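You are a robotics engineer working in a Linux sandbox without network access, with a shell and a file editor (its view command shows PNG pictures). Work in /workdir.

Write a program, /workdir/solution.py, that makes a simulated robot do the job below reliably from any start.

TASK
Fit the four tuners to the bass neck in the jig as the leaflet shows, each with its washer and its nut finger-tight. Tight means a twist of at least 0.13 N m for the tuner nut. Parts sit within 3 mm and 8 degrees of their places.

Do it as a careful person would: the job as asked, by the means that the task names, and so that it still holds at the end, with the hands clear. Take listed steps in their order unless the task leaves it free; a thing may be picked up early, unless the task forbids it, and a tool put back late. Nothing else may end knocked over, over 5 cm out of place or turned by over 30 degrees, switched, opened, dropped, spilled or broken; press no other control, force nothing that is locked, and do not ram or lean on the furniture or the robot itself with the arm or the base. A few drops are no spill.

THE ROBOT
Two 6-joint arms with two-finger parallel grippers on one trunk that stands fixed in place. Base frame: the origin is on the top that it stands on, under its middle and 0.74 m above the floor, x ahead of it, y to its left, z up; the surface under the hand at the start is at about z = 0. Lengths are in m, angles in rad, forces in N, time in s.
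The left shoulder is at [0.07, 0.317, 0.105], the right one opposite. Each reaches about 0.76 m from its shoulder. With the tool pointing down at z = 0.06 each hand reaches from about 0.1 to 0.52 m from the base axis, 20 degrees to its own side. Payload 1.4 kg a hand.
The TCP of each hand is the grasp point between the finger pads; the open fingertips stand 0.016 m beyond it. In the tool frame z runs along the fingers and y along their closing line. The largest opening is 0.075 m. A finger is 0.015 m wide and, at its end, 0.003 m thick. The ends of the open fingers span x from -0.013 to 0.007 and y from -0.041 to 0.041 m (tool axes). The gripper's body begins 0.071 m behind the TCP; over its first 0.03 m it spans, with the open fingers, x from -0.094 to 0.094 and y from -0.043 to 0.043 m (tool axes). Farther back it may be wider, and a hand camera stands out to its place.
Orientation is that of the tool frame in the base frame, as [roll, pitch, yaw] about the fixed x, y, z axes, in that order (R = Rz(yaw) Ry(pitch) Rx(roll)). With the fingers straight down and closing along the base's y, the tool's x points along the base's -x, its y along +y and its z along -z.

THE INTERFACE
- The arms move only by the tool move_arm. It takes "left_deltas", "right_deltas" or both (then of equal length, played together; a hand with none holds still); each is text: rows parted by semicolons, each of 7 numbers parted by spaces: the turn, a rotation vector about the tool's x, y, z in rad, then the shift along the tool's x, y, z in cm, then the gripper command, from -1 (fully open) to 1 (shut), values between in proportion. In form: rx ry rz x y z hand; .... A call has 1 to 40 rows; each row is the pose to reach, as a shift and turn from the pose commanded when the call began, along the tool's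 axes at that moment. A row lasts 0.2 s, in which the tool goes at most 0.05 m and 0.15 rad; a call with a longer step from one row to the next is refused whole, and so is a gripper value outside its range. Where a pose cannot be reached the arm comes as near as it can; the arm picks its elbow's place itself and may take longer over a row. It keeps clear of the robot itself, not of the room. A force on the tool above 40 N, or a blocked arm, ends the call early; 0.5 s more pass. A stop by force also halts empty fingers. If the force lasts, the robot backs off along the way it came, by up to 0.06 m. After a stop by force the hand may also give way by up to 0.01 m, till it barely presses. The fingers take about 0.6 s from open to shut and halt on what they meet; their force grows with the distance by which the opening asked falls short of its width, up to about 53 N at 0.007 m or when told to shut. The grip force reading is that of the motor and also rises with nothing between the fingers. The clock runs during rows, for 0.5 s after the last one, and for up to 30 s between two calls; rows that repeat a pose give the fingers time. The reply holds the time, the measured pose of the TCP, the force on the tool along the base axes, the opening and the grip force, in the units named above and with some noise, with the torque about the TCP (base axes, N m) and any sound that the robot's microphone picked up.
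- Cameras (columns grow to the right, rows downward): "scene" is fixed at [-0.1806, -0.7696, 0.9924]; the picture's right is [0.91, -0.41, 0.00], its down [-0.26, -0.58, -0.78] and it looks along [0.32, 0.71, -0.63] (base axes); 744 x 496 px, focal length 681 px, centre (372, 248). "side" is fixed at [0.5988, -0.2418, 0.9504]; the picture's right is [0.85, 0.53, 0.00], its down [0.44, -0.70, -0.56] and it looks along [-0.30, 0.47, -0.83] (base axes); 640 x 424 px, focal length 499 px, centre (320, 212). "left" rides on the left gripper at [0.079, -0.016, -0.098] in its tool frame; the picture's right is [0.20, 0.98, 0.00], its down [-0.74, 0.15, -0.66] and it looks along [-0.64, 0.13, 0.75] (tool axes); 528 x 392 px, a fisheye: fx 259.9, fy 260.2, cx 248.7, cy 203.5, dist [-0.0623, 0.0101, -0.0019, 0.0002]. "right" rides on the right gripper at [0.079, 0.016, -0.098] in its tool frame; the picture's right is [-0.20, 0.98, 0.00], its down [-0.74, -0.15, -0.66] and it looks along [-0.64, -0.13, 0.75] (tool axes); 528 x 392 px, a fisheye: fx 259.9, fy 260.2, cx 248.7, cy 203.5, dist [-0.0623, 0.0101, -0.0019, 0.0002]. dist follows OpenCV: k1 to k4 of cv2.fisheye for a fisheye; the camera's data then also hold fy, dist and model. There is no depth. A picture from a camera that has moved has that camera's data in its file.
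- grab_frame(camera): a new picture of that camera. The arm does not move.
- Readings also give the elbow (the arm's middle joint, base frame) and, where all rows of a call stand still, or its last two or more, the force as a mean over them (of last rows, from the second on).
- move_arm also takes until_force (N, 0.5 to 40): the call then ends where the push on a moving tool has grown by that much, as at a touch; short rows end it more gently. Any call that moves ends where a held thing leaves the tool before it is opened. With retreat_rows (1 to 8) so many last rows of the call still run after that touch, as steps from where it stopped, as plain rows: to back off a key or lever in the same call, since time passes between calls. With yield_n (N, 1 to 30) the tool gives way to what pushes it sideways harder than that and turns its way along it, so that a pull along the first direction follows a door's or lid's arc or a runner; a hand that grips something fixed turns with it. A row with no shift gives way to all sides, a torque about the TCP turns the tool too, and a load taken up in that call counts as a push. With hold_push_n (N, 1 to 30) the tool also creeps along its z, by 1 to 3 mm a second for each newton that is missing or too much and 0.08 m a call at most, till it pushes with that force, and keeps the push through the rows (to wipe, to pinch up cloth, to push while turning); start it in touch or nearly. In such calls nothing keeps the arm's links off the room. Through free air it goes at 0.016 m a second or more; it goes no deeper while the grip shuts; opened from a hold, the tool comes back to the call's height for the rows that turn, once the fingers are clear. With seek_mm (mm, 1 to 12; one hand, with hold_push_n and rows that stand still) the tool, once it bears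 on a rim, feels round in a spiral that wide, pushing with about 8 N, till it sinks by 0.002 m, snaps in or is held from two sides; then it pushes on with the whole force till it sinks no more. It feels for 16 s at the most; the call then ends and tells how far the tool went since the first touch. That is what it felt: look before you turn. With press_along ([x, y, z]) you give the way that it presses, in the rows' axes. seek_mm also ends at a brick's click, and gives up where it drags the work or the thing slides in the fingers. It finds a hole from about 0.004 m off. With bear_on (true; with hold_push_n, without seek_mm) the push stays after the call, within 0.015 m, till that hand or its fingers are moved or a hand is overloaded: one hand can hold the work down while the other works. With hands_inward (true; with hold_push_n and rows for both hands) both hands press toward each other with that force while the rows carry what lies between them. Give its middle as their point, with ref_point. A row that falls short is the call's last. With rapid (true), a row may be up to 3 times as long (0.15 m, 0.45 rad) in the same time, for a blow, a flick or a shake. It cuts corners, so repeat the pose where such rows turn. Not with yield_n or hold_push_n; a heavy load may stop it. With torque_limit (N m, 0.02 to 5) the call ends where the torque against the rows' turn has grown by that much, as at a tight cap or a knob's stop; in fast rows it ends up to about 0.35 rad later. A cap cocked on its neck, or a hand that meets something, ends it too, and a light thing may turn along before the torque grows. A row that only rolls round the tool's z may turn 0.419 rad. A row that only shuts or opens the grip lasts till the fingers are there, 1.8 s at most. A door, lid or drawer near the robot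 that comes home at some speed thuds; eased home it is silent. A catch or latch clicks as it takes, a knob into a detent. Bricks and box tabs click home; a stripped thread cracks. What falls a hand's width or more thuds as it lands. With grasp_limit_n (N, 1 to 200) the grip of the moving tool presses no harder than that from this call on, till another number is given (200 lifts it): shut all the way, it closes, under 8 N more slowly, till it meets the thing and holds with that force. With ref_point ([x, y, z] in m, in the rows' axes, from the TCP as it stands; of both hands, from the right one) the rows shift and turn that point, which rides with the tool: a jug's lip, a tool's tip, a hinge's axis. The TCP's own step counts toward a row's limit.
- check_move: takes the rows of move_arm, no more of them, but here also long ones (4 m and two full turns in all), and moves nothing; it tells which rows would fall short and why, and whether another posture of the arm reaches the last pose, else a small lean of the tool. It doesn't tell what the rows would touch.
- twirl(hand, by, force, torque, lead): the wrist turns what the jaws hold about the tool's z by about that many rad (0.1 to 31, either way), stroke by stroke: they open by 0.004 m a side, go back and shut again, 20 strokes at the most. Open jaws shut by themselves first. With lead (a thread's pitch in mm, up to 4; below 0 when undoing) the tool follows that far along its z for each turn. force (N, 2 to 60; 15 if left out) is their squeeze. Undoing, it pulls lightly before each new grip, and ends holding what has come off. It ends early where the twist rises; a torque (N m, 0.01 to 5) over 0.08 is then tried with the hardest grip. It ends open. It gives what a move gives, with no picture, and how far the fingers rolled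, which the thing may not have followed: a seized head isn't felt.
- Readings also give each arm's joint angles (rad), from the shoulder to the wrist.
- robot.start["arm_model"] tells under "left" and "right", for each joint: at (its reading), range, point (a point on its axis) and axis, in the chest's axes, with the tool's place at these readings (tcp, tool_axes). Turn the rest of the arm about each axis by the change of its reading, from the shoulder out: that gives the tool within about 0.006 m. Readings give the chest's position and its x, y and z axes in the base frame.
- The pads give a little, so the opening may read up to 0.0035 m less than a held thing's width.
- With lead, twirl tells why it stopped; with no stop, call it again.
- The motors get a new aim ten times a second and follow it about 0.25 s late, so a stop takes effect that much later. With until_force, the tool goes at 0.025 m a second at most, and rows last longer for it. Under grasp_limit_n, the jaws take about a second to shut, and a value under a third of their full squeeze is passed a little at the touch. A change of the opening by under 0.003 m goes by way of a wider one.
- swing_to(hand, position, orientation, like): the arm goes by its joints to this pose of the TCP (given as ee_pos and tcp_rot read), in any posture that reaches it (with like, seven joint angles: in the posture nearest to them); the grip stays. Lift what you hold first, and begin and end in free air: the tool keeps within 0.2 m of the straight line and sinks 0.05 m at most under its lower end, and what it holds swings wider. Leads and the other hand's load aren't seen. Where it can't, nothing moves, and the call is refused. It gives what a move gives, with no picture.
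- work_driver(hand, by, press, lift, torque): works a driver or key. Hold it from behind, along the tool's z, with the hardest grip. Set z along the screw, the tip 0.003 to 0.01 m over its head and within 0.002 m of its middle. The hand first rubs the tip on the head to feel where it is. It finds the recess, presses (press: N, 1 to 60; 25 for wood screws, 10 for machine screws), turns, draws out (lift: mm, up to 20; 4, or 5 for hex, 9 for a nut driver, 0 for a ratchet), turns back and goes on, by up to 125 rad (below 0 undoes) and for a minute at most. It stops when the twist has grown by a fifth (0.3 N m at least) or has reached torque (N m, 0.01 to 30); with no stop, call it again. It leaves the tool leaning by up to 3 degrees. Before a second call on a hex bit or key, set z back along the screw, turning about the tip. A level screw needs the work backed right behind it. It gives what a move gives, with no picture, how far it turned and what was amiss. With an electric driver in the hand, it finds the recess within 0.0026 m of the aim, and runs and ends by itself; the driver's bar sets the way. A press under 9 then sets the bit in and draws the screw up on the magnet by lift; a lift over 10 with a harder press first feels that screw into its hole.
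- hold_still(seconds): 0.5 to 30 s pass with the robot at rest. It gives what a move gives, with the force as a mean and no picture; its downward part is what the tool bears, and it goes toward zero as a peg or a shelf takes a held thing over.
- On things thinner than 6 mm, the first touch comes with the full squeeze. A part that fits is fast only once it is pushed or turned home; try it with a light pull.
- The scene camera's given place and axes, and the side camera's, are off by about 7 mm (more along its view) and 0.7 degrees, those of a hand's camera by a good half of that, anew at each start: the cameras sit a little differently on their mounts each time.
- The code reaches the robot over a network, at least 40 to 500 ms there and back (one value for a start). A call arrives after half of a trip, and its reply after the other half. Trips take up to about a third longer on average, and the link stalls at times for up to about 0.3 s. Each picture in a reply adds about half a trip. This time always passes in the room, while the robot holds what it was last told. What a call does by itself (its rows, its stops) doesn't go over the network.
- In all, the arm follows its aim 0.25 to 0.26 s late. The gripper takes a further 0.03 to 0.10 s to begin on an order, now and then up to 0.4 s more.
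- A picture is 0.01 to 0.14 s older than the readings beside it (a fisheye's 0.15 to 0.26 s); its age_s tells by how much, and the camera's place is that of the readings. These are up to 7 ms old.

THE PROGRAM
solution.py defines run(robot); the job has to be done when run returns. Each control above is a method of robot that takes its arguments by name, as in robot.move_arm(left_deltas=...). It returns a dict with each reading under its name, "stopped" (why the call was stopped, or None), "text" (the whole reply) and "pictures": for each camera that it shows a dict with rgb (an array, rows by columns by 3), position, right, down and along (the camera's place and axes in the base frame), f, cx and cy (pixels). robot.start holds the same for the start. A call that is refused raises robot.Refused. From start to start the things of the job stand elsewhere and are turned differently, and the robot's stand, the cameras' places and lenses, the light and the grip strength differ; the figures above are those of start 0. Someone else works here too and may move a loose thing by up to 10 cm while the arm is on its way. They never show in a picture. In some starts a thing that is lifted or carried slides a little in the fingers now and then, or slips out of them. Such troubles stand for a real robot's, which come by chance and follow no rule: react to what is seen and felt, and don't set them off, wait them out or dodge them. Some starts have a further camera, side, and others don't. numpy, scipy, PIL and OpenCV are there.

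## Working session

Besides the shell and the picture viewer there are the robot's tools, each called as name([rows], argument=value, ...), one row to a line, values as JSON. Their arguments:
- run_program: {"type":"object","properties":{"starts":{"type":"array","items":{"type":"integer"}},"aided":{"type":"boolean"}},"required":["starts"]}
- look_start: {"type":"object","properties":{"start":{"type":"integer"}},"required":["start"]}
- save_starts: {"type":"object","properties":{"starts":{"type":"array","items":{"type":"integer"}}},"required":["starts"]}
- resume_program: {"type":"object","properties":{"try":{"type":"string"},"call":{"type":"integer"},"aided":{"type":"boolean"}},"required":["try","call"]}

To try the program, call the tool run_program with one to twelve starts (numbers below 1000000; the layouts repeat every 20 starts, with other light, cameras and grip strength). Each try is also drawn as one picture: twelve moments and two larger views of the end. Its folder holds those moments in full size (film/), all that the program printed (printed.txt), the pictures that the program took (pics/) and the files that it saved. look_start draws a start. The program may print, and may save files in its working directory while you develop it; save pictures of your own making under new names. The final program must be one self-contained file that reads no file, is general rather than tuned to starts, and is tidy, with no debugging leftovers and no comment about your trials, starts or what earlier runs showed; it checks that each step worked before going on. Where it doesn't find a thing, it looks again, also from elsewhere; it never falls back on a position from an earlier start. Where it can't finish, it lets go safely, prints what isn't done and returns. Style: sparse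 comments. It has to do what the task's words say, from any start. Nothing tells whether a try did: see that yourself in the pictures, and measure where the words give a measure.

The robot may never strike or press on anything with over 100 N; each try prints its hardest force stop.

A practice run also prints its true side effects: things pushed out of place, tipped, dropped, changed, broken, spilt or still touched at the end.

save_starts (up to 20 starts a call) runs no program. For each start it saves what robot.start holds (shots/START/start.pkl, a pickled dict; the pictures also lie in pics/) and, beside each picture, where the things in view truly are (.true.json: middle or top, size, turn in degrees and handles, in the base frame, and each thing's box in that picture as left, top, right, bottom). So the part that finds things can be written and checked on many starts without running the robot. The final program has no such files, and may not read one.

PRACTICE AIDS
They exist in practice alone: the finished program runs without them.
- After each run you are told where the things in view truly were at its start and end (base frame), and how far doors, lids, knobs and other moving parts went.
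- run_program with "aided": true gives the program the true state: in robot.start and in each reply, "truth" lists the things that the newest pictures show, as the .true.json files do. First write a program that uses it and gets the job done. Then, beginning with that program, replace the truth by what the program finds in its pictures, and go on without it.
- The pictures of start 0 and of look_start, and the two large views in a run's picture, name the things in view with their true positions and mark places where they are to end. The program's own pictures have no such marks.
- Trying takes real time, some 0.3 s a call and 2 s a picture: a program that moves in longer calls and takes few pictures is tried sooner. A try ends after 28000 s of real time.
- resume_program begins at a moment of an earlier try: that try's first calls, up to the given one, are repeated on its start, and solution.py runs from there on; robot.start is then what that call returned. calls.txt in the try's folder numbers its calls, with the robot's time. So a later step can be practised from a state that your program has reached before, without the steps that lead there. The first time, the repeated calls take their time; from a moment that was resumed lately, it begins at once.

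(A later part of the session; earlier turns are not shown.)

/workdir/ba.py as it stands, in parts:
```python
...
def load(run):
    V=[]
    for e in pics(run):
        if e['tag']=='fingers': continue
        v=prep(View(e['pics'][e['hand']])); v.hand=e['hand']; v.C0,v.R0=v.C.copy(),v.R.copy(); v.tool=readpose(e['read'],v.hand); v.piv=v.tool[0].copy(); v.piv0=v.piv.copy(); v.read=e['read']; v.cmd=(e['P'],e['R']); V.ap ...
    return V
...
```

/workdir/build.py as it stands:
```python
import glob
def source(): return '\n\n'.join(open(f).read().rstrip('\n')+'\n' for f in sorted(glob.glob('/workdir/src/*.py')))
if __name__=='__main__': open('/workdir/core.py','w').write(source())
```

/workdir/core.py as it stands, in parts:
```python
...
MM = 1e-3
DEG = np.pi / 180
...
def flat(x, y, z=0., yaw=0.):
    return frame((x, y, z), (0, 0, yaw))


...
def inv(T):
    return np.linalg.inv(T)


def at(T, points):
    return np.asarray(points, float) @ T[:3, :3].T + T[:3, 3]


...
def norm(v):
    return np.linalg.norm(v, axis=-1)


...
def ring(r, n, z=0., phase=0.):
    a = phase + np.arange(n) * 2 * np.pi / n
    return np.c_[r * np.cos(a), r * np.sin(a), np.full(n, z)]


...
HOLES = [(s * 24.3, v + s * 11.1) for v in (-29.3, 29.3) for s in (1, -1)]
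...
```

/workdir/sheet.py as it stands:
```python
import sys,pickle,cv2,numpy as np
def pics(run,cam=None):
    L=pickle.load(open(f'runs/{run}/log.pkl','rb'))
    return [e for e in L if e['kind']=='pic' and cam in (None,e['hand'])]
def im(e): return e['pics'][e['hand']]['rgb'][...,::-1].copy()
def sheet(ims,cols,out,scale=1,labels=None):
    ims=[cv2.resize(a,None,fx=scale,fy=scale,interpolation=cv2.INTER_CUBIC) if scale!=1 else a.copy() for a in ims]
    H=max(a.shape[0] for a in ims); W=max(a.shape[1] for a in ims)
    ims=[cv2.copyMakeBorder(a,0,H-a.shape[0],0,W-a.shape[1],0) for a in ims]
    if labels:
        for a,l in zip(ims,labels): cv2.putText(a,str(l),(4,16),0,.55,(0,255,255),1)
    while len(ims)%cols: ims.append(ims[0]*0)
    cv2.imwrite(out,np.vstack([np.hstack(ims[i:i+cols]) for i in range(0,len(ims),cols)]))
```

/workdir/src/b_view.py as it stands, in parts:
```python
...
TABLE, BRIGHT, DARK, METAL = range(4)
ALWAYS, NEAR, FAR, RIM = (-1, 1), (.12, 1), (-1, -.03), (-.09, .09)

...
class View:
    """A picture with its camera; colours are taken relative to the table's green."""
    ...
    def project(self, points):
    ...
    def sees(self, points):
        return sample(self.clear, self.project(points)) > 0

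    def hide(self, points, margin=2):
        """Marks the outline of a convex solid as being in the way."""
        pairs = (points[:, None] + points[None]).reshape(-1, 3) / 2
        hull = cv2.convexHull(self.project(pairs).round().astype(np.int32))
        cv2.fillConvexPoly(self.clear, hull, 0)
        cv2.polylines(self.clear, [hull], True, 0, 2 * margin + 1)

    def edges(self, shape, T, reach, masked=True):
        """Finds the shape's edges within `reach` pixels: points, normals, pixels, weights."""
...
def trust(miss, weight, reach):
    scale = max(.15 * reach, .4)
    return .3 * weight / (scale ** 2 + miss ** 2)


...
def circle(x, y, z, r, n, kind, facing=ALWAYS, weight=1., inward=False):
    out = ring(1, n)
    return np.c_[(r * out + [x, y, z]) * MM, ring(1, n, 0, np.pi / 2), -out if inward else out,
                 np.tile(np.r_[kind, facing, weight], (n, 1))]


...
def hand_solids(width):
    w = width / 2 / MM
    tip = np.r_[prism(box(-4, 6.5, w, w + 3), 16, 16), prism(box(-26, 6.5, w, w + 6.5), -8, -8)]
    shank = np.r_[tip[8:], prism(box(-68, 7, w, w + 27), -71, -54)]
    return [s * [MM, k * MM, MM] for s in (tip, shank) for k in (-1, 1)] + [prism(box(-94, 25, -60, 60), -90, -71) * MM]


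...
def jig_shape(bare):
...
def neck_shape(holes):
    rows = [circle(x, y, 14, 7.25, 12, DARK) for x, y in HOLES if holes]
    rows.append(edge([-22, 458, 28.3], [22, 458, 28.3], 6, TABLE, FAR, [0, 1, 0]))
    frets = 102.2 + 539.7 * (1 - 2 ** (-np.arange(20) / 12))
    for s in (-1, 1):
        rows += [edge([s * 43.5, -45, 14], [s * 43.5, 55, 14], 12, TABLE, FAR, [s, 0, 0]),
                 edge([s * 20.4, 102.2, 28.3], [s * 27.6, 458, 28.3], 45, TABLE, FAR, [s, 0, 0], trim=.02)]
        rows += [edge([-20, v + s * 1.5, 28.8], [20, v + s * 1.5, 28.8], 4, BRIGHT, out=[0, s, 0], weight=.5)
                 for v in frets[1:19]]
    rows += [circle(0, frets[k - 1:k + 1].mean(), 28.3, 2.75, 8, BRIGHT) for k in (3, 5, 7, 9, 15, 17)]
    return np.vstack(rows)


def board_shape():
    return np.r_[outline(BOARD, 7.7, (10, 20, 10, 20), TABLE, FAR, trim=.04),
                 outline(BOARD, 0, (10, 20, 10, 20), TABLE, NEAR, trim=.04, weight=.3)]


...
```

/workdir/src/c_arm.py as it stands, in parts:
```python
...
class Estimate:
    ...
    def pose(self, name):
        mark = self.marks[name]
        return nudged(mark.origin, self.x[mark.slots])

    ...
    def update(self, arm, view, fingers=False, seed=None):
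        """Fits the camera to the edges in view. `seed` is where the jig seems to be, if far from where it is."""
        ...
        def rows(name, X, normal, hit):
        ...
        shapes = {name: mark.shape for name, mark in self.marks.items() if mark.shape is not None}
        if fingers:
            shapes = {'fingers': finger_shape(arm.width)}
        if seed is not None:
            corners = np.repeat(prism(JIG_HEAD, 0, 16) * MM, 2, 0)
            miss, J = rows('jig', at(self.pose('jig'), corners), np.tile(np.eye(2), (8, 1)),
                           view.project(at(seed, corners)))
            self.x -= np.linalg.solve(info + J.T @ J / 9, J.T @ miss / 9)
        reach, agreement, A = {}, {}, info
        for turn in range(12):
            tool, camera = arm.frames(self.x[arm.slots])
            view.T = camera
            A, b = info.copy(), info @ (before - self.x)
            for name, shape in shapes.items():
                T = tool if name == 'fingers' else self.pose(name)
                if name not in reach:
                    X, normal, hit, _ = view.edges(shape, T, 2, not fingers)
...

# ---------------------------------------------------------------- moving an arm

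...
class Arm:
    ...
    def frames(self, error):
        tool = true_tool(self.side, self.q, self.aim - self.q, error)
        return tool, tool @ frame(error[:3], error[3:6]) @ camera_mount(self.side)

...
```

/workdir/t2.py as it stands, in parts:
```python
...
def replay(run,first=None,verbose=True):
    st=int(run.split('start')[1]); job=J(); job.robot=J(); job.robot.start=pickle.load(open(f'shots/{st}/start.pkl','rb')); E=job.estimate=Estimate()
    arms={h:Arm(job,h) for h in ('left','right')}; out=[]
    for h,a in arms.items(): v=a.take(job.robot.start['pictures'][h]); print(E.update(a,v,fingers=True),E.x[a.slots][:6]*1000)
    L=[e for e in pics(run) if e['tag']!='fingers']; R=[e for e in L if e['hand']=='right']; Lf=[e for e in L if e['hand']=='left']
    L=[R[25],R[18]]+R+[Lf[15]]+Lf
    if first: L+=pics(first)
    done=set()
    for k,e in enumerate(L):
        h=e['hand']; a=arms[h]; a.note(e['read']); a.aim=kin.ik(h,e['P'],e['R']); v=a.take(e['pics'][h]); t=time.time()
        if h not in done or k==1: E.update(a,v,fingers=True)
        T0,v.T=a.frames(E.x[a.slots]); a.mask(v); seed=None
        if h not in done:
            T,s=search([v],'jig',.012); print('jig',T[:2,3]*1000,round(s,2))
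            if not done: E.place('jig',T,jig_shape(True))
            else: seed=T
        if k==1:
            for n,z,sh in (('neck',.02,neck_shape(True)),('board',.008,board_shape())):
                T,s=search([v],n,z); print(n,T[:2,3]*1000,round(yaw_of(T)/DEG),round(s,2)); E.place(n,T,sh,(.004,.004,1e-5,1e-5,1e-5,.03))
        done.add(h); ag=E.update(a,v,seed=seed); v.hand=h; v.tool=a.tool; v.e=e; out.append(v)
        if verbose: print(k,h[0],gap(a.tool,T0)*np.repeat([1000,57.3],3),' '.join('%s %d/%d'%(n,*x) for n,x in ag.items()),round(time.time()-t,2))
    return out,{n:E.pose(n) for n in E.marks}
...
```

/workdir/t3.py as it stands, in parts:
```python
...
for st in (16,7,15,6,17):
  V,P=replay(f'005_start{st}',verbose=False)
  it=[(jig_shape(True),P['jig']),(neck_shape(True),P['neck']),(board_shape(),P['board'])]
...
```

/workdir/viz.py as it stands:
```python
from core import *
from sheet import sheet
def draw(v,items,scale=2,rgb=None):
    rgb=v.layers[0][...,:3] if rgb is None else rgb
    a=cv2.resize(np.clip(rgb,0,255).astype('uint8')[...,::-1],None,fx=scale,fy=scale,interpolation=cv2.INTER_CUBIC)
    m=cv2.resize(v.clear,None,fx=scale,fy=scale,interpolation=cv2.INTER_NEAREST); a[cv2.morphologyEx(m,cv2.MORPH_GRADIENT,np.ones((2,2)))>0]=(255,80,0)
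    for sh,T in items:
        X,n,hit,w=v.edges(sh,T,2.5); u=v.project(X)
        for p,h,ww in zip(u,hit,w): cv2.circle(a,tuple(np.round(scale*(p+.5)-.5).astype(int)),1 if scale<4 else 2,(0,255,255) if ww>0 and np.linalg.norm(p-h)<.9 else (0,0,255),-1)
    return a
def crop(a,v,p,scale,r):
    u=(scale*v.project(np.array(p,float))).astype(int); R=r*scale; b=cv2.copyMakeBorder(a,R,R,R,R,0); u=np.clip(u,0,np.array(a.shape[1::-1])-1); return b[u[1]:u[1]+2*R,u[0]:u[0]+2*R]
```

```bash
cd /workdir; python - <<'EOF'
s=open('src/c_arm.py').read()
a=s.index("        reach, agreement, A = {}, {}, info"); b=s.index("# ---------------------------------------------------------------- moving an arm")
s=s[:a]+'''        reach, start = {}, self.x.copy()
        for name, shape in shapes.items():
            J = rows(name, *view.edges(shape, tool if fingers else self.pose(name), 2, not fingers)[:3])[1]
            if len(J) > 8:
                reach[name] = np.clip(3 * np.sqrt(np.median(((J @ self.cov) * J).sum(1))), 3, 18 if fingers else 12)
        agreement = {}
        while reach:
            for turn in range(12):
                tool, camera = arm.frames(self.x[arm.slots])
                view.T = camera
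                A, b = info.copy(), info @ (before - self.x)
                for name in reach:
                    near = max(2.5, reach[name] * .8 ** turn)
                    shape = shapes[name] if near < 4 else shapes[name][shapes[name][:, 12] != FINE]
                    X, normal, hit, weight = view.edges(shape, tool if fingers else self.pose(name), near, not fingers)
                    miss, J = rows(name, X, normal, hit)
                    w = trust(miss, weight, near)
                    A, b = A + J.T @ (J * w[:, None]), b - J.T @ (w * miss)
                    agreement[name] = ((weight > 0) & (abs(miss) < 1)).sum() / max(len(X), 1), len(X)
                self.x += np.linalg.solve(A, b)
                if max(reach.values()) * .8 ** turn < 1.6:
                    break
            worst = min(reach, key=agreement.get)
            if agreement[worst][0] > .5:
                self.cov = np.linalg.inv(A)
                break
            del reach[worst]
            self.x = (start if reach else before).copy()
        view.T = arm.frames(self.x[arm.slots])[1]
        return agreement


'''+s[b:]
open('src/c_arm.py','w').write(s)
s=open('src/b_view.py').read()
s=s.replace("out=[0, s, 0], weight=.5)","out=[0, s, 0], weight=FINE)").replace("ALWAYS, NEAR, FAR, RIM =","FINE = .5  # the weight of repeating edges, which count only once the fit is close\nALWAYS, NEAR, FAR, RIM =")
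open('src/b_view.py','w').write(s)
s=open('t2.py').read().replace("'%s %d/%d'","'%s %.2f/%d'"); open('t2.py','w').write(s)
EOF
python build.py; python t2.py 005_start16 | tail -24;  for s in 7 15 6 17; do python t2.py 005_start$s | sed -n '3,9p;38,43p'; done
```

```text
31 r [0. 0. 0. 0. 0. 0.] jig 0.33/46 0.02
jig [ 244. -240.] 0.62
32 l [20.1 20.5  5.7  5.2  0.8 -0.7] jig 0.98/140 neck 0.99/137 board 0.70/60 0.29
33 l [-1.3  1.4 -1.8  0.2  0.3 -0.3] neck 0.10/111 board 0.79/19 0.05
34 l [0. 0. 0. 0. 0. 0.] jig 0.00/33 neck 0.18/168 0.05
35 l [0. 0. 0. 0. 0. 0.] neck 0.19/99 0.03
36 l [0. 0. 0. 0. 0. 0.] jig 0.48/46 neck 0.41/32 board 0.00/34 0.06
37 l [0. 0. 0. 0. 0. 0.] jig 0.00/68 neck 0.10/118 board 0.00/23 0.07
38 l [0. 0. 0. 0. 0. 0.] jig 0.00/42 neck 0.21/141 0.06
39 l [ 1.  -1.2 -1.1  0.   0.1  0.1] neck 0.10/191 board 0.56/9 0.05
40 l [0. 0. 0. 0. 0. 0.] jig 0.00/70 neck 0.31/196 board 0.00/31 0.06
41 l [-0.3 -1.6 -2.5 -0.1  0.   0.1] jig 0.61/44 neck 0.24/219 board 0.00/16 0.08
42 l [-3.8 -3.1 -3.7  0.4  0.6  0.3] jig 0.79/66 neck 0.54/183 board 0.57/37 0.06
43 l [ 0.2 -1.  -2.3  0.2  0.2  0.1] jig 0.68/82 neck 0.86/148 board 0.58/26 0.04
44 l [-0.8 -0.  -0.   0.2  0.2  0. ] jig 0.93/59 neck 0.99/138 board 0.68/50 0.04
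45 l [ 0.1 -0.2 -0.4  0.1  0.2  0. ] jig 0.87/79 neck 0.97/126 board 0.95/55 0.04
46 l [-0.5  0.6 -0.6  0.1  0.1  0.1] jig 0.91/35 neck 0.82/140 board 0.95/43 0.04
47 l [-0.   0.7 -0.2  0.1  0.1  0.2] jig 0.91/64 neck 0.97/149 board 0.79/43 0.05
48 l [-0.3 -0.1  0.7 -0.1  0.   0.1] jig 0.98/140 neck 0.98/140 board 0.77/60 0.05
49 l [-0.7 -0.7  0.6 -0.1 -0.1  0.1] jig 0.82/90 neck 0.97/88 board 1.00/39 0.04
50 l [-0.4 -0.  -0.1  0.1  0.1 -0.1] jig 0.97/167 board 1.00/31 0.04
51 l [-1.3  0.6 -0.6  0.1  0.3  0.2] jig 0.87/94 neck 0.85/80 board 1.00/28 0.04
52 l [-0.4  0.3 -0.4  0.1  0.1 -0. ] jig 0.97/74 board 0.64/28 0.03
53 l [ 0.5 -0.2  0.3  0.  -0.1  0.1] neck 0.94/135 board 0.59/22 0.04
jig [ 256. -156.] 0.72
0 r [-4.6 -5.3  4.8 -2.9  0.8 -0.8] jig 0.95/141 0.3
neck [ 440. -216.] -6 0.49
board [352.  20.] -4 0.86
1 r [-6.1  3.6  2.2 -0.5 -0.3 -0.5] jig 0.04/125 neck 0.89/259 board 0.60/60 0.73
2 r [-0.1  0.2  0.4  0.1  0.1  0.2] jig 0.98/131 neck 0.09/69 board 0.05/55 0.08
3 r [ 0.1  0.  -0.   0.1  0.2  0.4] jig 0.97/178 board 0.12/25 0.06
jig [ 260. -156.] 0.6
32 l [-13.1  -0.3   5.1  -1.7  -0.3  -2. ] jig 0.90/156 neck 0.99/137 board 0.96/47 0.34
33 l [ 3.6  5.8  3.7  0.2 -0.7 -0. ] neck 0.92/123 board 0.82/22 0.06
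34 l [ 0.3  0.2  0.6 -0.  -0.  -0. ] jig 0.88/34 neck 0.91/162 0.04
35 l [-0.3  0.  -0.4 -0.   0.1 -0. ] neck 0.94/103 0.03
36 l [-0.5 -0.1 -0.4  0.   0.1 -0.1] jig 0.92/50 neck 0.77/39 board 1.00/43 0.04
jig [ 252. -184.] 0.65
0 r [ 2.2 -0.1  5.7  1.4 -1.3 -0.1] jig 0.97/130 0.29
neck [ 460. -212.] -4 0.42
board [360.   8.] 0 0.85
1 r [-5.7  0.8  0.6  0.7 -0.7 -0.5] jig 0.97/62 neck 0.83/242 board 0.50/60 0.76
2 r [ 1.3 -1.6 -1.1  0.  -0.2 -0.1] jig 0.96/134 neck 0.37/54 board 0.90/48 0.08
3 r [-0.3 -0.5 -0.7 -0.   0.1  0. ] jig 0.93/178 board 0.82/22 0.03
jig [ 252. -188.] 0.63
32 l [ 5.1  2.   4.6  2.2 -1.1 -1. ] jig 0.92/159 neck 0.99/145 board 0.98/52 0.33
33 l [-0.1 -1.   0.7 -0.4 -0.1  0. ] neck 0.95/128 board 0.75/20 0.05
34 l [ 0.6  0.1 -0.  -0.1 -0.1  0. ] jig 1.00/34 neck 0.95/125 0.03
35 l [-0.6 -0.6 -0.1 -0.   0.1 -0.1] neck 0.97/109 0.03
36 l [-0.8  0.  -0.3  0.   0.  -0. ] jig 0.96/48 board 0.97/39 0.03
jig [ 252. -168.] 0.67
0 r [ 0.6 -1.2  4.8 -0.5 -1.2  0.4] jig 0.96/135 0.26
neck [ 448. -196.] -4 0.44
board [360. -52.] 0 0.81
1 r [-3.5  2.   0.7 -0.2  0.  -0.9] jig 0.97/80 neck 0.90/239 board 0.67/60 0.59
2 r [-0.  -0.1 -0.4  0.   0.   0. ] jig 0.98/128 neck 0.41/27 board 0.97/33 0.04
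3 r [-0.4 -0.4 -0.3 -0.   0.1 -0.1] jig 0.96/176 board 0.63/19 0.04
jig [ 256. -164.] 0.54
32 l [-6.9  5.   3.  -1.6  1.5  2. ] jig 0.85/158 neck 1.00/118 board 1.00/41 0.34
33 l [ 4.2  3.6  6.3 -0.4 -1.2 -0. ] neck 0.95/136 board 0.73/15 0.05
34 l [ 0.7  0.6  0.2 -0.1 -0.   0.1] jig 1.00/35 neck 0.94/142 0.03
35 l [-0.4 -0.4 -0.2 -0.   0.1 -0.1] neck 0.98/115 0.03
36 l [-0.7 -0.  -0.5  0.   0.1 -0. ] jig 1.00/54 neck 0.75/51 board 1.00/27 0.04
jig [ 260. -168.] 0.71
0 r [-5.9 -2.   4.9 -0.3  2.   0.1] jig 0.98/133 0.27
neck [ 452. -164.] -2 0.39
board [348.  20.] 0 0.85
1 r [-4.   1.5  0.3 -0.3  0.5 -0.8] jig 0.97/90 neck 0.84/222 board 0.62/60 0.61
2 r [-0.3 -0.7 -0.3 -0.   0.  -0.2] jig 1.00/131 neck 0.49/45 board 0.94/51 0.05
3 r [-0.   0.3 -0.2  0.   0.1  0.3] jig 0.98/178 board 0.86/21 0.03
jig [ 256. -152.] 0.59
32 l [-16.3  -3.    5.2  -2.2  -1.9   0.7] jig 0.91/156 neck 0.99/129 board 0.98/49 0.34
33 l [-0.2  0.7 -0.9  0.2  0.2 -0. ] neck 0.40/191 board 0.56/25 0.08
34 l [-0.2  0.2  0.5 -0.1 -0.1 -0.1] jig 1.00/36 neck 0.29/168 0.06
35 l [0. 0. 0. 0. 0. 0.] neck 0.26/135 0.04
36 l [-1.1  2.   1.7  0.1 -0.2 -0.2] jig 1.00/51 neck 0.21/48 board 0.75/44 0.06
```

```bash
cd /workdir; python - <<'EOF'
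s=open('src/c_arm.py').read()
s=s.replace("""            if agreement[worst][0] > .5:
""","""            support = sum(np.prod(agreement[name]) for name in reach)
            if agreement[worst][0] > .5 and support > 8 * max(reach.values()) - 15 - 100 * fingers:
""")
open('src/c_arm.py','w').write(s)
s=open('t2.py').read()
s=s.replace("""        if k==1:
""","""        if k==1:
            E.update(a,v)
""").replace("(.004,.004,1e-5,1e-5,1e-5,.03)","(.006,.006,1e-5,1e-5,1e-5,.04)").replace("[Lf[15]]+Lf","[Lf[15],Lf[14],Lf[13],Lf[10],Lf[8],Lf[7]]+Lf").replace("v.e=e;","v.e=e; v.P={n:E.pose(n) for n,m in E.marks.items() if m.origin is not None};")
open('t2.py','w').write(s)
EOF
python build.py; python - <<'EOF'
from t2 import *; from viz import *
out=[]
for st in (16,17):
  V,P=replay(f'005_start{st}')
  for k in (1,32):
    P=V[k].P; it=[(jig_shape(True),P['jig']),(neck_shape(True),P['neck']),(board_shape(),P['board'])]
    out.append(draw(V[k],it)[:640])
sheet(out,2,'v/a.png',.9)
EOF
```

```text
{'fingers': (0.8918918918918919, 74)} [-4.2  1.6 10.9 -3.   4.6  1.9]
{'fingers': (1.0, 74)} [-1.3 -3.5 -0.8 -2.9  1.1  3. ]
jig [ 260. -184.] 0.7
0 r [ 5.   2.8  4.8  1.8 -2.6  0.8] jig 0.99/152 0.28
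neck [ 480. -200.] -2 0.42
board [372.  16.] 0 0.82
1 r [-2.4  5.6 -1.5 -0.1 -0.1  0.1] jig 0.96/125 neck 0.87/239 board 0.97/60 0.54
2 r [ 0.5 -0.2 -1.  -0.   0.2 -0. ] jig 0.99/150 neck 0.59/29 board 0.93/46 0.03
3 r [-0.2 -0.4 -0.1  0.   0.1 -0.2] jig 0.99/170 board 0.86/21 0.03
4 r [ 0.2 -0.1 -0.5  0.   0.1  0. ] jig 0.99/105 neck 0.88/57 board 1.00/23 0.03
5 r [ 0.1 -0.1 -0.3  0.1  0.1  0. ] jig 1.00/100 neck 0.79/75 board 0.95/22 0.03
6 r [ 0.1  1.1  0.1  0.1 -0.   0.1] jig 0.98/101 neck 0.79/151 board 0.92/52 0.03
7 r [-0.2  0.4  0.3  0.   0.   0.1] jig 0.99/154 neck 0.96/138 board 1.00/36 0.03
8 r [ 0.3 -0.   0.2  0.  -0.  -0.1] jig 0.99/161 neck 0.98/83 board 0.95/39 0.03
9 r [ 0.3 -0.2 -0.  -0.   0.  -0.1] jig 0.99/126 neck 0.81/156 board 0.97/60 0.03
10 r [ 0.3  0.1 -0.1  0.   0.  -0. ] jig 0.99/111 neck 0.98/61 board 1.00/15 0.03
11 r [-0.1  0.2  0.1 -0.   0.   0.1] jig 0.99/101 neck 0.70/40 board 1.00/17 0.03
12 r [ 0.9  0.5 -0.2  0.1 -0.2 -0. ] jig 0.99/144 board 0.96/28 0.03
13 r [ 0.   0.6  0.2  0.1 -0.   0.1] jig 0.99/114 neck 0.74/112 board 0.95/60 0.03
14 r [ 0.3  0.   0.2  0.  -0.  -0. ] jig 1.00/172 neck 1.00/43 board 0.94/32 0.03
15 r [ 0.6  0.3 -0.1  0.  -0.  -0. ] jig 1.00/109 neck 0.71/132 board 0.98/55 0.03
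16 r [ 0.4 -0.3 -0.2 -0.  -0.  -0.1] jig 0.97/35 neck 1.00/52 board 0.91/45 0.03
17 r [ 0.3  0.2 -0.2  0.1 -0.   0. ] jig 0.96/56 neck 0.99/135 board 0.88/50 0.03
18 r [-0.6  0.7  0.5  0.1 -0.1  0.1] jig 0.89/37 neck 0.78/213 board 0.98/44 0.03
19 r [-0.8  0.7  0.3 -0.  -0.   0.1] jig 1.00/114 neck 0.95/142 board 0.96/45 0.03
20 r [-0.2  0.2  0.1 -0.  -0.   0.1] jig 0.95/125 neck 0.88/240 board 0.88/60 0.04
21 r [-0.  -0.6 -0.9 -0.1  0.  -0. ] jig 0.89/64 neck 0.93/122 board 0.93/30 0.03
22 r [ 0.  -0.4 -0.8 -0.   0.1 -0. ] jig 0.76/87 neck 0.99/102 board 1.00/22 0.03
23 r [-0.2  0.1 -0.4 -0.   0.1  0. ] neck 0.87/141 0.02
24 r [ 0.   0.1 -0.1  0.   0.  -0. ] jig 0.65/31 neck 0.98/58 0.02
25 r [-0.4 -0.  -0.5 -0.1  0.1  0.1] neck 0.90/187 board 1.00/17 0.03
26 r [ 0.3 -0.2  0.1  0.  -0.  -0.1] jig 0.92/37 neck 0.97/117 board 0.97/40 0.03
27 r [-0.2  0.2 -0.   0.   0.   0.1] jig 0.99/152 neck 0.91/93 board 0.96/56 0.03
28 r [-0.4 -0.5 -0.5 -0.   0.1 -0. ] jig 1.00/61 board 1.00/26 0.02
29 r [-0.  -0.1 -0.1 -0.   0.  -0. ] jig 0.80/64 board 1.00/26 0.02
30 r [-0.3 -0.5 -0.3 -0.1  0.1 -0.1] jig 0.92/49 0.02
31 r [0. 0. 0. 0. 0. 0.] jig 0.35/46 0.02
jig [ 244. -240.] 0.62
32 l [18.6 23.2  5.7  5.2  0.8 -0.4] jig 0.99/140 neck 0.99/137 board 0.75/60 0.25
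33 l [ 2.4  0.  -5.6  0.3  0.5 -0.1] jig 0.90/62 neck 0.97/148 board 0.77/43 0.04
34 l [-0.3 -0.3  0.1 -0.  -0.  -0.1] jig 0.94/33 neck 0.82/140 board 0.95/44 0.03
35 l [-2.  -1.5 -1.6  0.1  0.2  0.3] jig 0.74/82 neck 0.95/146 board 0.58/26 0.04
36 l [-1.  -0.2  0.1  0.2  0.4  0. ] jig 0.83/46 neck 0.75/214 board 0.89/18 0.04
37 l [-0.3 -0.1 -0.9  0.   0.   0.1] jig 0.91/70 neck 0.93/195 board 0.88/32 0.03
38 l [ 0.3  0.5 -0.4  0.  -0.   0.1] jig 1.00/13 neck 0.93/108 board 0.29/17 0.04
39 l [ 0.6  0.4 -0.1 -0.1 -0.1  0.2] jig 1.00/34 neck 0.96/154 0.03
40 l [-0.  -0.3 -0.1 -0.   0.  -0. ] neck 0.91/96 0.03
41 l [ 0.4  0.  -0.1 -0.   0.   0. ] jig 0.95/39 neck 0.53/36 board 0.90/31 0.03
42 l [-0.6  0.7 -0.2  0.1  0.1  0.1] jig 0.97/64 neck 0.96/111 board 0.14/22 0.04
43 l [-0.7  0.4 -0.5  0.1  0.1  0. ] jig 1.00/19 neck 0.90/133 0.03
44 l [-0.4 -0.3 -0.8  0.   0.1 -0. ] neck 0.87/187 0.02
45 l [-0.1  0.  -0.3 -0.   0.   0.1] jig 0.90/70 neck 0.98/195 board 0.88/32 0.03
46 l [-0.4 -0.   0.2  0.   0.1 -0. ] jig 0.85/46 neck 0.84/218 board 0.84/19 0.03
47 l [-0.5  0.8 -1.   0.1  0.2  0.1] jig 0.89/71 neck 0.77/185 board 0.89/38 0.03
48 l [-0.1 -0.1 -0.1 -0.   0.   0. ] jig 0.70/82 neck 0.99/149 board 0.58/26 0.03
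49 l [-0.9 -0.  -0.1  0.1  0.1  0. ] jig 0.95/60 neck 0.99/138 board 0.80/50 0.03
50 l [ 0.2 -0.1 -0.2  0.   0.1 -0. ] jig 0.88/78 neck 1.00/129 board 0.93/55 0.03
51 l [-0.5  0.1 -0.2  0.   0.   0. ] jig 0.88/34 neck 0.83/140 board 0.98/43 0.03
52 l [-0.3  0.3  0.2  0.   0.   0. ] jig 0.92/64 neck 0.97/150 board 0.77/43 0.03
53 l [-0.2 -0.2  0.3 -0.1  0.   0. ] jig 0.98/140 neck 0.99/139 board 0.75/60 0.04
54 l [-0.4 -0.4 -0.  -0.  -0.   0. ] jig 0.83/93 neck 0.97/88 board 1.00/39 0.03
55 l [-0.3  0.1 -0.1  0.1  0.1 -0.1] jig 0.97/168 board 0.94/31 0.03
56 l [-0.8  0.5 -0.6  0.1  0.2  0.1] jig 0.93/94 neck 0.85/80 board 1.00/28 0.03
57 l [-0.2  0.3 -0.1  0.1  0.1 -0. ] jig 0.97/72 board 0.96/28 0.02
58 l [ 0.6 -0.3  0.5 -0.  -0.2  0. ] neck 0.96/135 board 0.64/22 0.03
{'fingers': (0.9459459459459459, 74)} [ 1.2  2.6  0.2 -0.7  3.6 -2.7]
{'fingers': (1.0, 74)} [ 1.2  0.7  0.5  3.5  1.8 -3.7]
jig [ 260. -168.] 0.71
0 r [-5.9 -2.   4.9 -0.3  2.   0.1] jig 0.98/133 0.31
neck [ 452. -168.] -2 0.4
board [348.  20.] 0 0.85
1 r [-3.4 -0.1  0.3 -0.4  0.4 -0.8] jig 0.97/90 neck 0.85/222 board 0.63/60 0.76
2 r [-0.8 -0.2 -0.3 -0.   0.  -0.2] jig 1.00/131 neck 0.51/45 board 0.94/51 0.04
3 r [ 0.3  0.5 -0.2  0.   0.1  0.3] jig 0.98/178 board 0.86/21 0.04
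4 r [-0.  -1.2 -0.5  0.  -0.1 -0.3] jig 0.99/112 neck 1.00/23 board 1.00/14 0.04
5 r [-0.5 -0.5  0.1  0.   0.1 -0.1] jig 1.00/117 neck 0.91/58 board 1.00/9 0.04
6 r [ 0.1 -0.   0.1  0.1  0.1  0. ] jig 0.89/118 neck 0.87/131 board 0.97/33 0.05
7 r [-0.   0.4  0.2  0.  -0.   0. ] jig 0.99/142 neck 0.97/101 board 0.43/23 0.06
8 r [ 0.5  0.1  0.3  0.1 -0.1 -0.1] jig 0.99/143 neck 1.00/52 board 0.89/35 0.04
9 r [ 0.2 -0.1 -0.2 -0.   0.1 -0.1] jig 0.99/127 neck 0.85/117 board 0.98/54 0.05
10 r [ 0.2  0.1 -0.1  0.1  0.1 -0.1] jig 1.00/110 neck 1.00/60 board 0.73/11 0.04
11 r [-0.7  0.5 -0.   0.   0.1  0.2] jig 0.99/105 neck 0.75/48 board 0.91/11 0.04
12 r [ 0.6 -0.5 -0.3 -0.1 -0.1 -0.1] jig 0.98/114 neck 0.59/29 board 1.00/36 0.04
13 r [-0.4  0.2  0.   0.   0.1  0.1] jig 0.99/118 neck 0.72/119 board 0.93/60 0.05
14 r [-0.   0.4  0.1  0.  -0.   0. ] jig 0.96/163 neck 1.00/12 board 0.70/30 0.04
15 r [-0.1  0.4 -0.5 -0.  -0.   0. ] jig 0.94/142 neck 0.67/159 board 0.98/56 0.05
16 r [ 0.1 -0.5 -0.4 -0.1  0.  -0.1] jig 0.96/56 neck 1.00/61 board 0.97/31 0.04
17 r [ 0.6  0.1  0.   0.1 -0.1 -0. ] jig 1.00/56 neck 1.00/90 board 0.80/59 0.04
18 r [-0.3  0.4 -0.   0.  -0.   0.1] jig 1.00/37 neck 0.94/150 board 0.55/44 0.04
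19 r [-0.3  0.9  0.2  0.1 -0.1  0.1] jig 0.99/74 neck 1.00/85 board 0.93/45 0.04
20 r [-0.1 -0.   0.3  0.  -0.   0. ] jig 0.97/90 neck 0.86/222 board 0.63/60 0.05
21 r [-0.1 -0.7 -0.6 -0.1  0.1  0. ] jig 0.92/86 neck 0.86/112 board 0.88/26 0.05
22 r [ 0.4 -0.7 -0.8 -0.   0.1 -0. ] jig 0.94/108 neck 0.95/81 board 1.00/22 0.04
23 r [-0.4  0.3 -0.3  0.   0.1  0.1] neck 0.85/117 0.03
24 r [ 0.2 -0.2 -0.5 -0.   0.  -0.1] jig 0.82/40 neck 0.89/70 0.04
25 r [ 0.  -0.4 -0.2 -0.   0.  -0. ] neck 0.92/152 board 0.90/20 0.04
26 r [ 0.2 -1.2 -0.3 -0.1  0.1 -0.2] jig 1.00/64 neck 0.94/80 board 0.95/40 0.04
27 r [-0.6  0.7 -0.1  0.   0.   0.3] jig 0.98/129 neck 0.90/92 board 0.97/60 0.05
28 r [-0.  -0.3 -0.3 -0.   0.  -0. ] jig 1.00/55 board 0.86/43 0.03
29 r [ 0.1 -0.   0.1  0.  -0.  -0. ] jig 0.96/52 board 0.92/36 0.03
30 r [-0.3 -0.1 -0.3 -0.1  0.1  0.1] jig 1.00/41 0.03
31 r [ 0.1  0.   0.1  0.  -0.  -0. ] jig 0.89/38 0.03
jig [ 256. -152.] 0.59
32 l [-14.3  -4.2   5.2  -2.2  -2.    0.6] jig 0.92/156 neck 0.99/129 board 0.98/49 0.36
33 l [ 2.8  1.7  2.1  0.2 -0.1 -0.3] jig 0.98/124 neck 0.92/186 board 0.82/51 0.06
34 l [ 0.6 -0.1 -1.3  0.1  0.  -0.1] jig 0.93/69 neck 0.83/163 board 0.93/42 0.05
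35 l [ 0.5  0.3 -0.  -0.  -0.1 -0.1] jig 0.98/81 neck 0.94/199 board 0.72/50 0.05
36 l [ 1.4  0.7  0.1 -0.2 -0.   0.1] jig 0.94/50 neck 0.89/194 board 1.00/25 0.05
37 l [-0.3  0.   0.1 -0.   0.1 -0.1] jig 0.93/70 neck 0.97/223 board 0.88/34 0.05
38 l [ 0.4  0.4  0.3 -0.  -0.1  0. ] neck 0.96/183 board 0.62/26 0.04
39 l [ 0.3 -0.3  0.3 -0.  -0.1 -0. ] jig 1.00/35 neck 0.97/164 0.04
40 l [-0.2 -0.6 -0.1  0.   0.  -0.1] neck 0.99/139 0.03
41 l [ 0.2  0.  -0.   0.   0.  -0. ] jig 1.00/49 neck 0.63/49 board 1.00/42 0.04
42 l [ 0.5  0.2 -0.2 -0.  -0.   0.2] jig 0.91/35 neck 0.99/159 board 0.96/27 0.04
43 l [ 0.2  0.1 -0.6  0.  -0.   0.1] jig 0.95/43 neck 0.88/172 board 1.00/12 0.04
44 l [-0.5 -0.3 -0.5  0.   0.1 -0.1] neck 0.98/227 board 0.54/13 0.04
45 l [-0.  -0.1 -0.   0.   0.  -0. ] jig 0.93/70 neck 0.97/223 board 0.85/34 0.05
46 l [ 0.5  0.4 -0.1 -0.  -0.   0.1] jig 0.94/51 neck 0.90/194 board 1.00/25 0.04
47 l [-0.3 -0.5 -0.5  0.   0.  -0. ] jig 0.90/83 neck 0.97/154 board 0.72/36 0.05
48 l [-0.2 -0.3 -0.  -0.  -0.  -0. ] jig 0.98/81 neck 0.95/198 board 0.76/50 0.05
49 l [ 0.2 -0.3  0.3 -0.1 -0.1 -0. ] jig 1.00/61 neck 0.99/132 board 0.90/50 0.04
50 l [-0.8 -0.9 -0.1  0.  -0.  -0.2] jig 1.00/114 neck 0.84/153 board 1.00/51 0.05
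51 l [-0.2 -0.  -0.1  0.   0.  -0. ] jig 0.93/68 neck 0.81/163 board 0.93/42 0.04
52 l [ 0.   0.1  0.2 -0.  -0.   0. ] jig 0.99/122 neck 0.92/185 board 0.79/53 0.05
53 l [ 0.2 -0.2 -0.2 -0.   0.   0. ] jig 0.92/156 neck 0.99/129 board 0.98/49 0.05
54 l [-0.3 -0.1 -0.3  0.   0.  -0. ] jig 0.99/122 neck 0.91/88 board 1.00/36 0.05
55 l [-1.2 -0.7 -0.3  0.   0.  -0.1] jig 0.96/183 board 0.69/35 0.04
56 l [ 0.4  0.1 -0.3  0.  -0.   0. ] jig 0.95/110 neck 0.78/63 board 0.95/20 0.04
57 l [-0.5 -0.1 -0.2  0.   0.1 -0.1] jig 0.96/112 board 0.69/35 0.04
58 l [-0.1 -0.1 -0.   0.   0.  -0. ] neck 0.97/208 board 0.85/26 0.04
```

View /workdir/v/a.png

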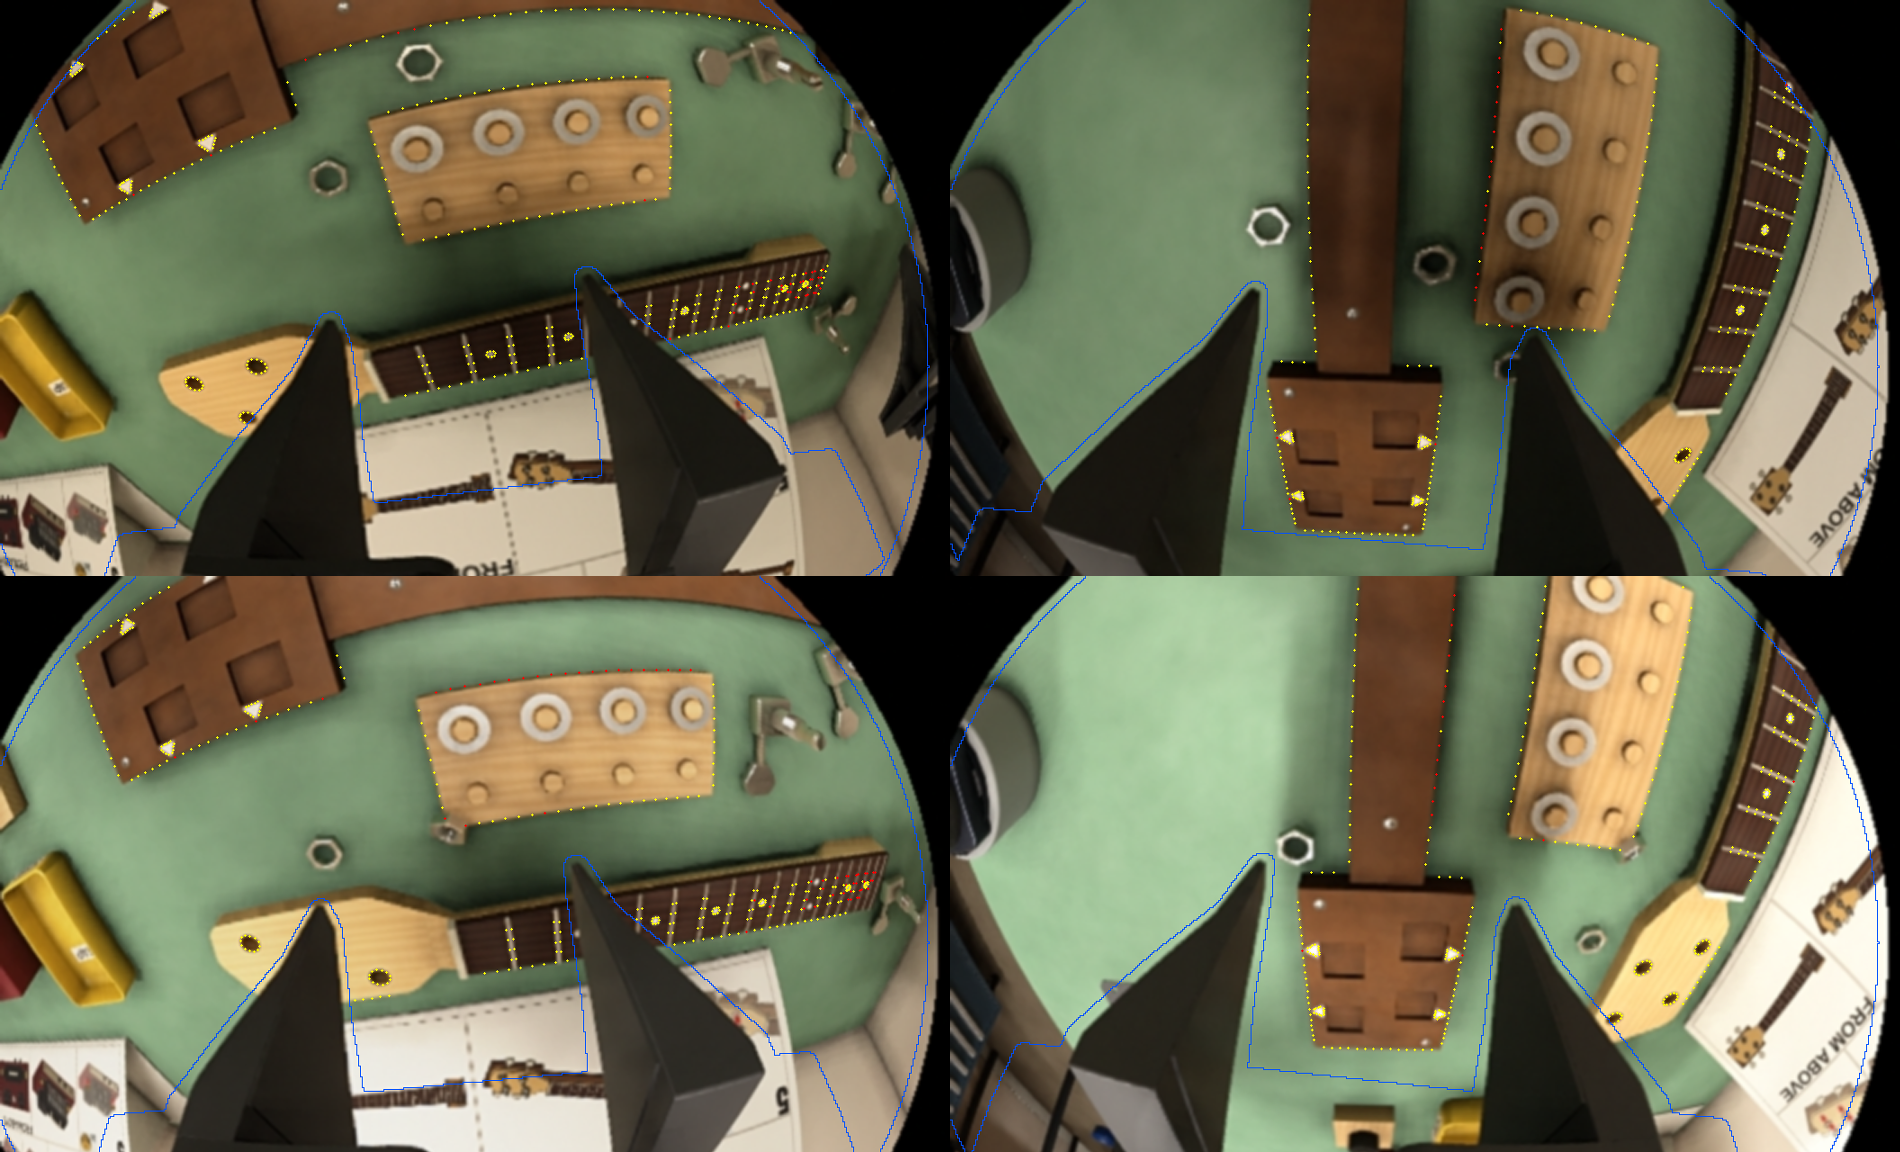

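```bash
cd /workdir; python - <<'EOF' >/dev/null
from t2 import *; from viz import *
import json
A={}
for st in (16,7,15,6,17):
    V,P=replay(f'005_start{st}','006_start7' if st==7 else None,verbose=False)
    A[st]=([dict(pic=v.e['pics'][v.hand],T=v.T,tool=v.tool,hand=v.hand,w=v.e['read'][v.hand+'_width']) for v in V[2:32]+V[38:]],P)
pickle.dump(A,open('views.pkl','wb'))
EOF
cat >> viz.py <<'EOF'
import pickle,json,glob
def views(st):
    L,P=pickle.load(open('/workdir/views.pkl','rb'))[st]; V=[]
    for d in L:
        v=View(d['pic']); v.T=d['T']; v.tool=d['tool']; v.hand=d['hand']; v.rgb=d['pic']['rgb']
        for s in hand_solids(d['w']): v.hide(at(v.tool,s))
        V.append(v)
    return V,P
def truth(st,name):
    T={}
    for f in glob.glob(f'/workdir/shots/{st%20}/pics/*.true.json'):
        for t in json.load(open(f))['things']:
            if t['name']==name: T[tuple(t['centre'])]=t
    return list(T.values())
def top(v,T,z,x0,x1,y0,y1,res=.125,grid=5):
    x,y=np.meshgrid(np.arange(x0,x1,res),np.arange(y1,y0,-res)); uv=v.project(at(T,np.dstack([x,y,x*0+z])*MM)).astype('f4')
    a=cv2.remap(v.rgb,uv[...,0],uv[...,1],cv2.INTER_CUBIC)[...,::-1].copy()
    if grid:
        for gx in range(-500,500,grid):
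            for gy in range(-500,500,grid):
                if x0<=gx<x1 and y0<gy<=y1: cv2.circle(a,(int((gx-x0)/res),int((y1-gy)/res)),2 if gx==0 or gy==0 else 1,(0,255,255) if gx%10==0 and gy%10==0 else (255,0,0),-1)
    return a
EOF
python - <<'EOF'
from viz import *
V,P=views(7); out=[]
def best(V,p,n=1,k=0):
    c=[(norm(v.eye-p)+.3*norm((v.eye-p)[:2]),i) for i,v in enumerate(V) if v.sees(p+ring(.03,8)).all()]
    return [V[i] for _,i in sorted(c)[k:k+n]]
J=P['jig']
for (x,y) in HOLES[:2]:
    T=J@flat(x*MM,y*MM,0,0 if x>0 else np.pi)
    for v in best(V,T[:3,3],2): out.append(top(v,T,16,-25,30,-25,25))
sheet(out,4,'v/a.png')
out=[]
T=J@flat(0,.43)
for v in best(V,T[:3,3],3):
    print(at(inv(T),v.eye)); out.append(top(v,T,28,-55,55,-45,45,.2))
sheet(out,3,'v/b.png')
out=[]
for t in truth(7,'bass tuner')[:4]:
    T=flat(*t['centre'][:2],0,(t['yaw']+90)*DEG)
    for v in best(V,T[:3,3],1): out.append(top(v,T,11,-50,50,-35,35)); print(at(inv(T),v.eye))
sheet(out,2,'v/c.png')
a,b,c=[cv2.imread(f'v/{k}.png') for k in 'abc']; sheet([a,b],1,'v/a.png')
EOF
```

```text
[0.01119328 0.06212735 0.16657008]
[-0.06520909  0.00761636  0.1785625 ]
[ 0.0619204  -0.0554233   0.18611175]
[0.09033184 0.14575777 0.1118948 ]
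[-0.0309052  -0.04579144  0.18611131]
[-0.07365918 -0.03115613  0.17506079]
[-0.00434306 -0.03482791  0.18088108]
```

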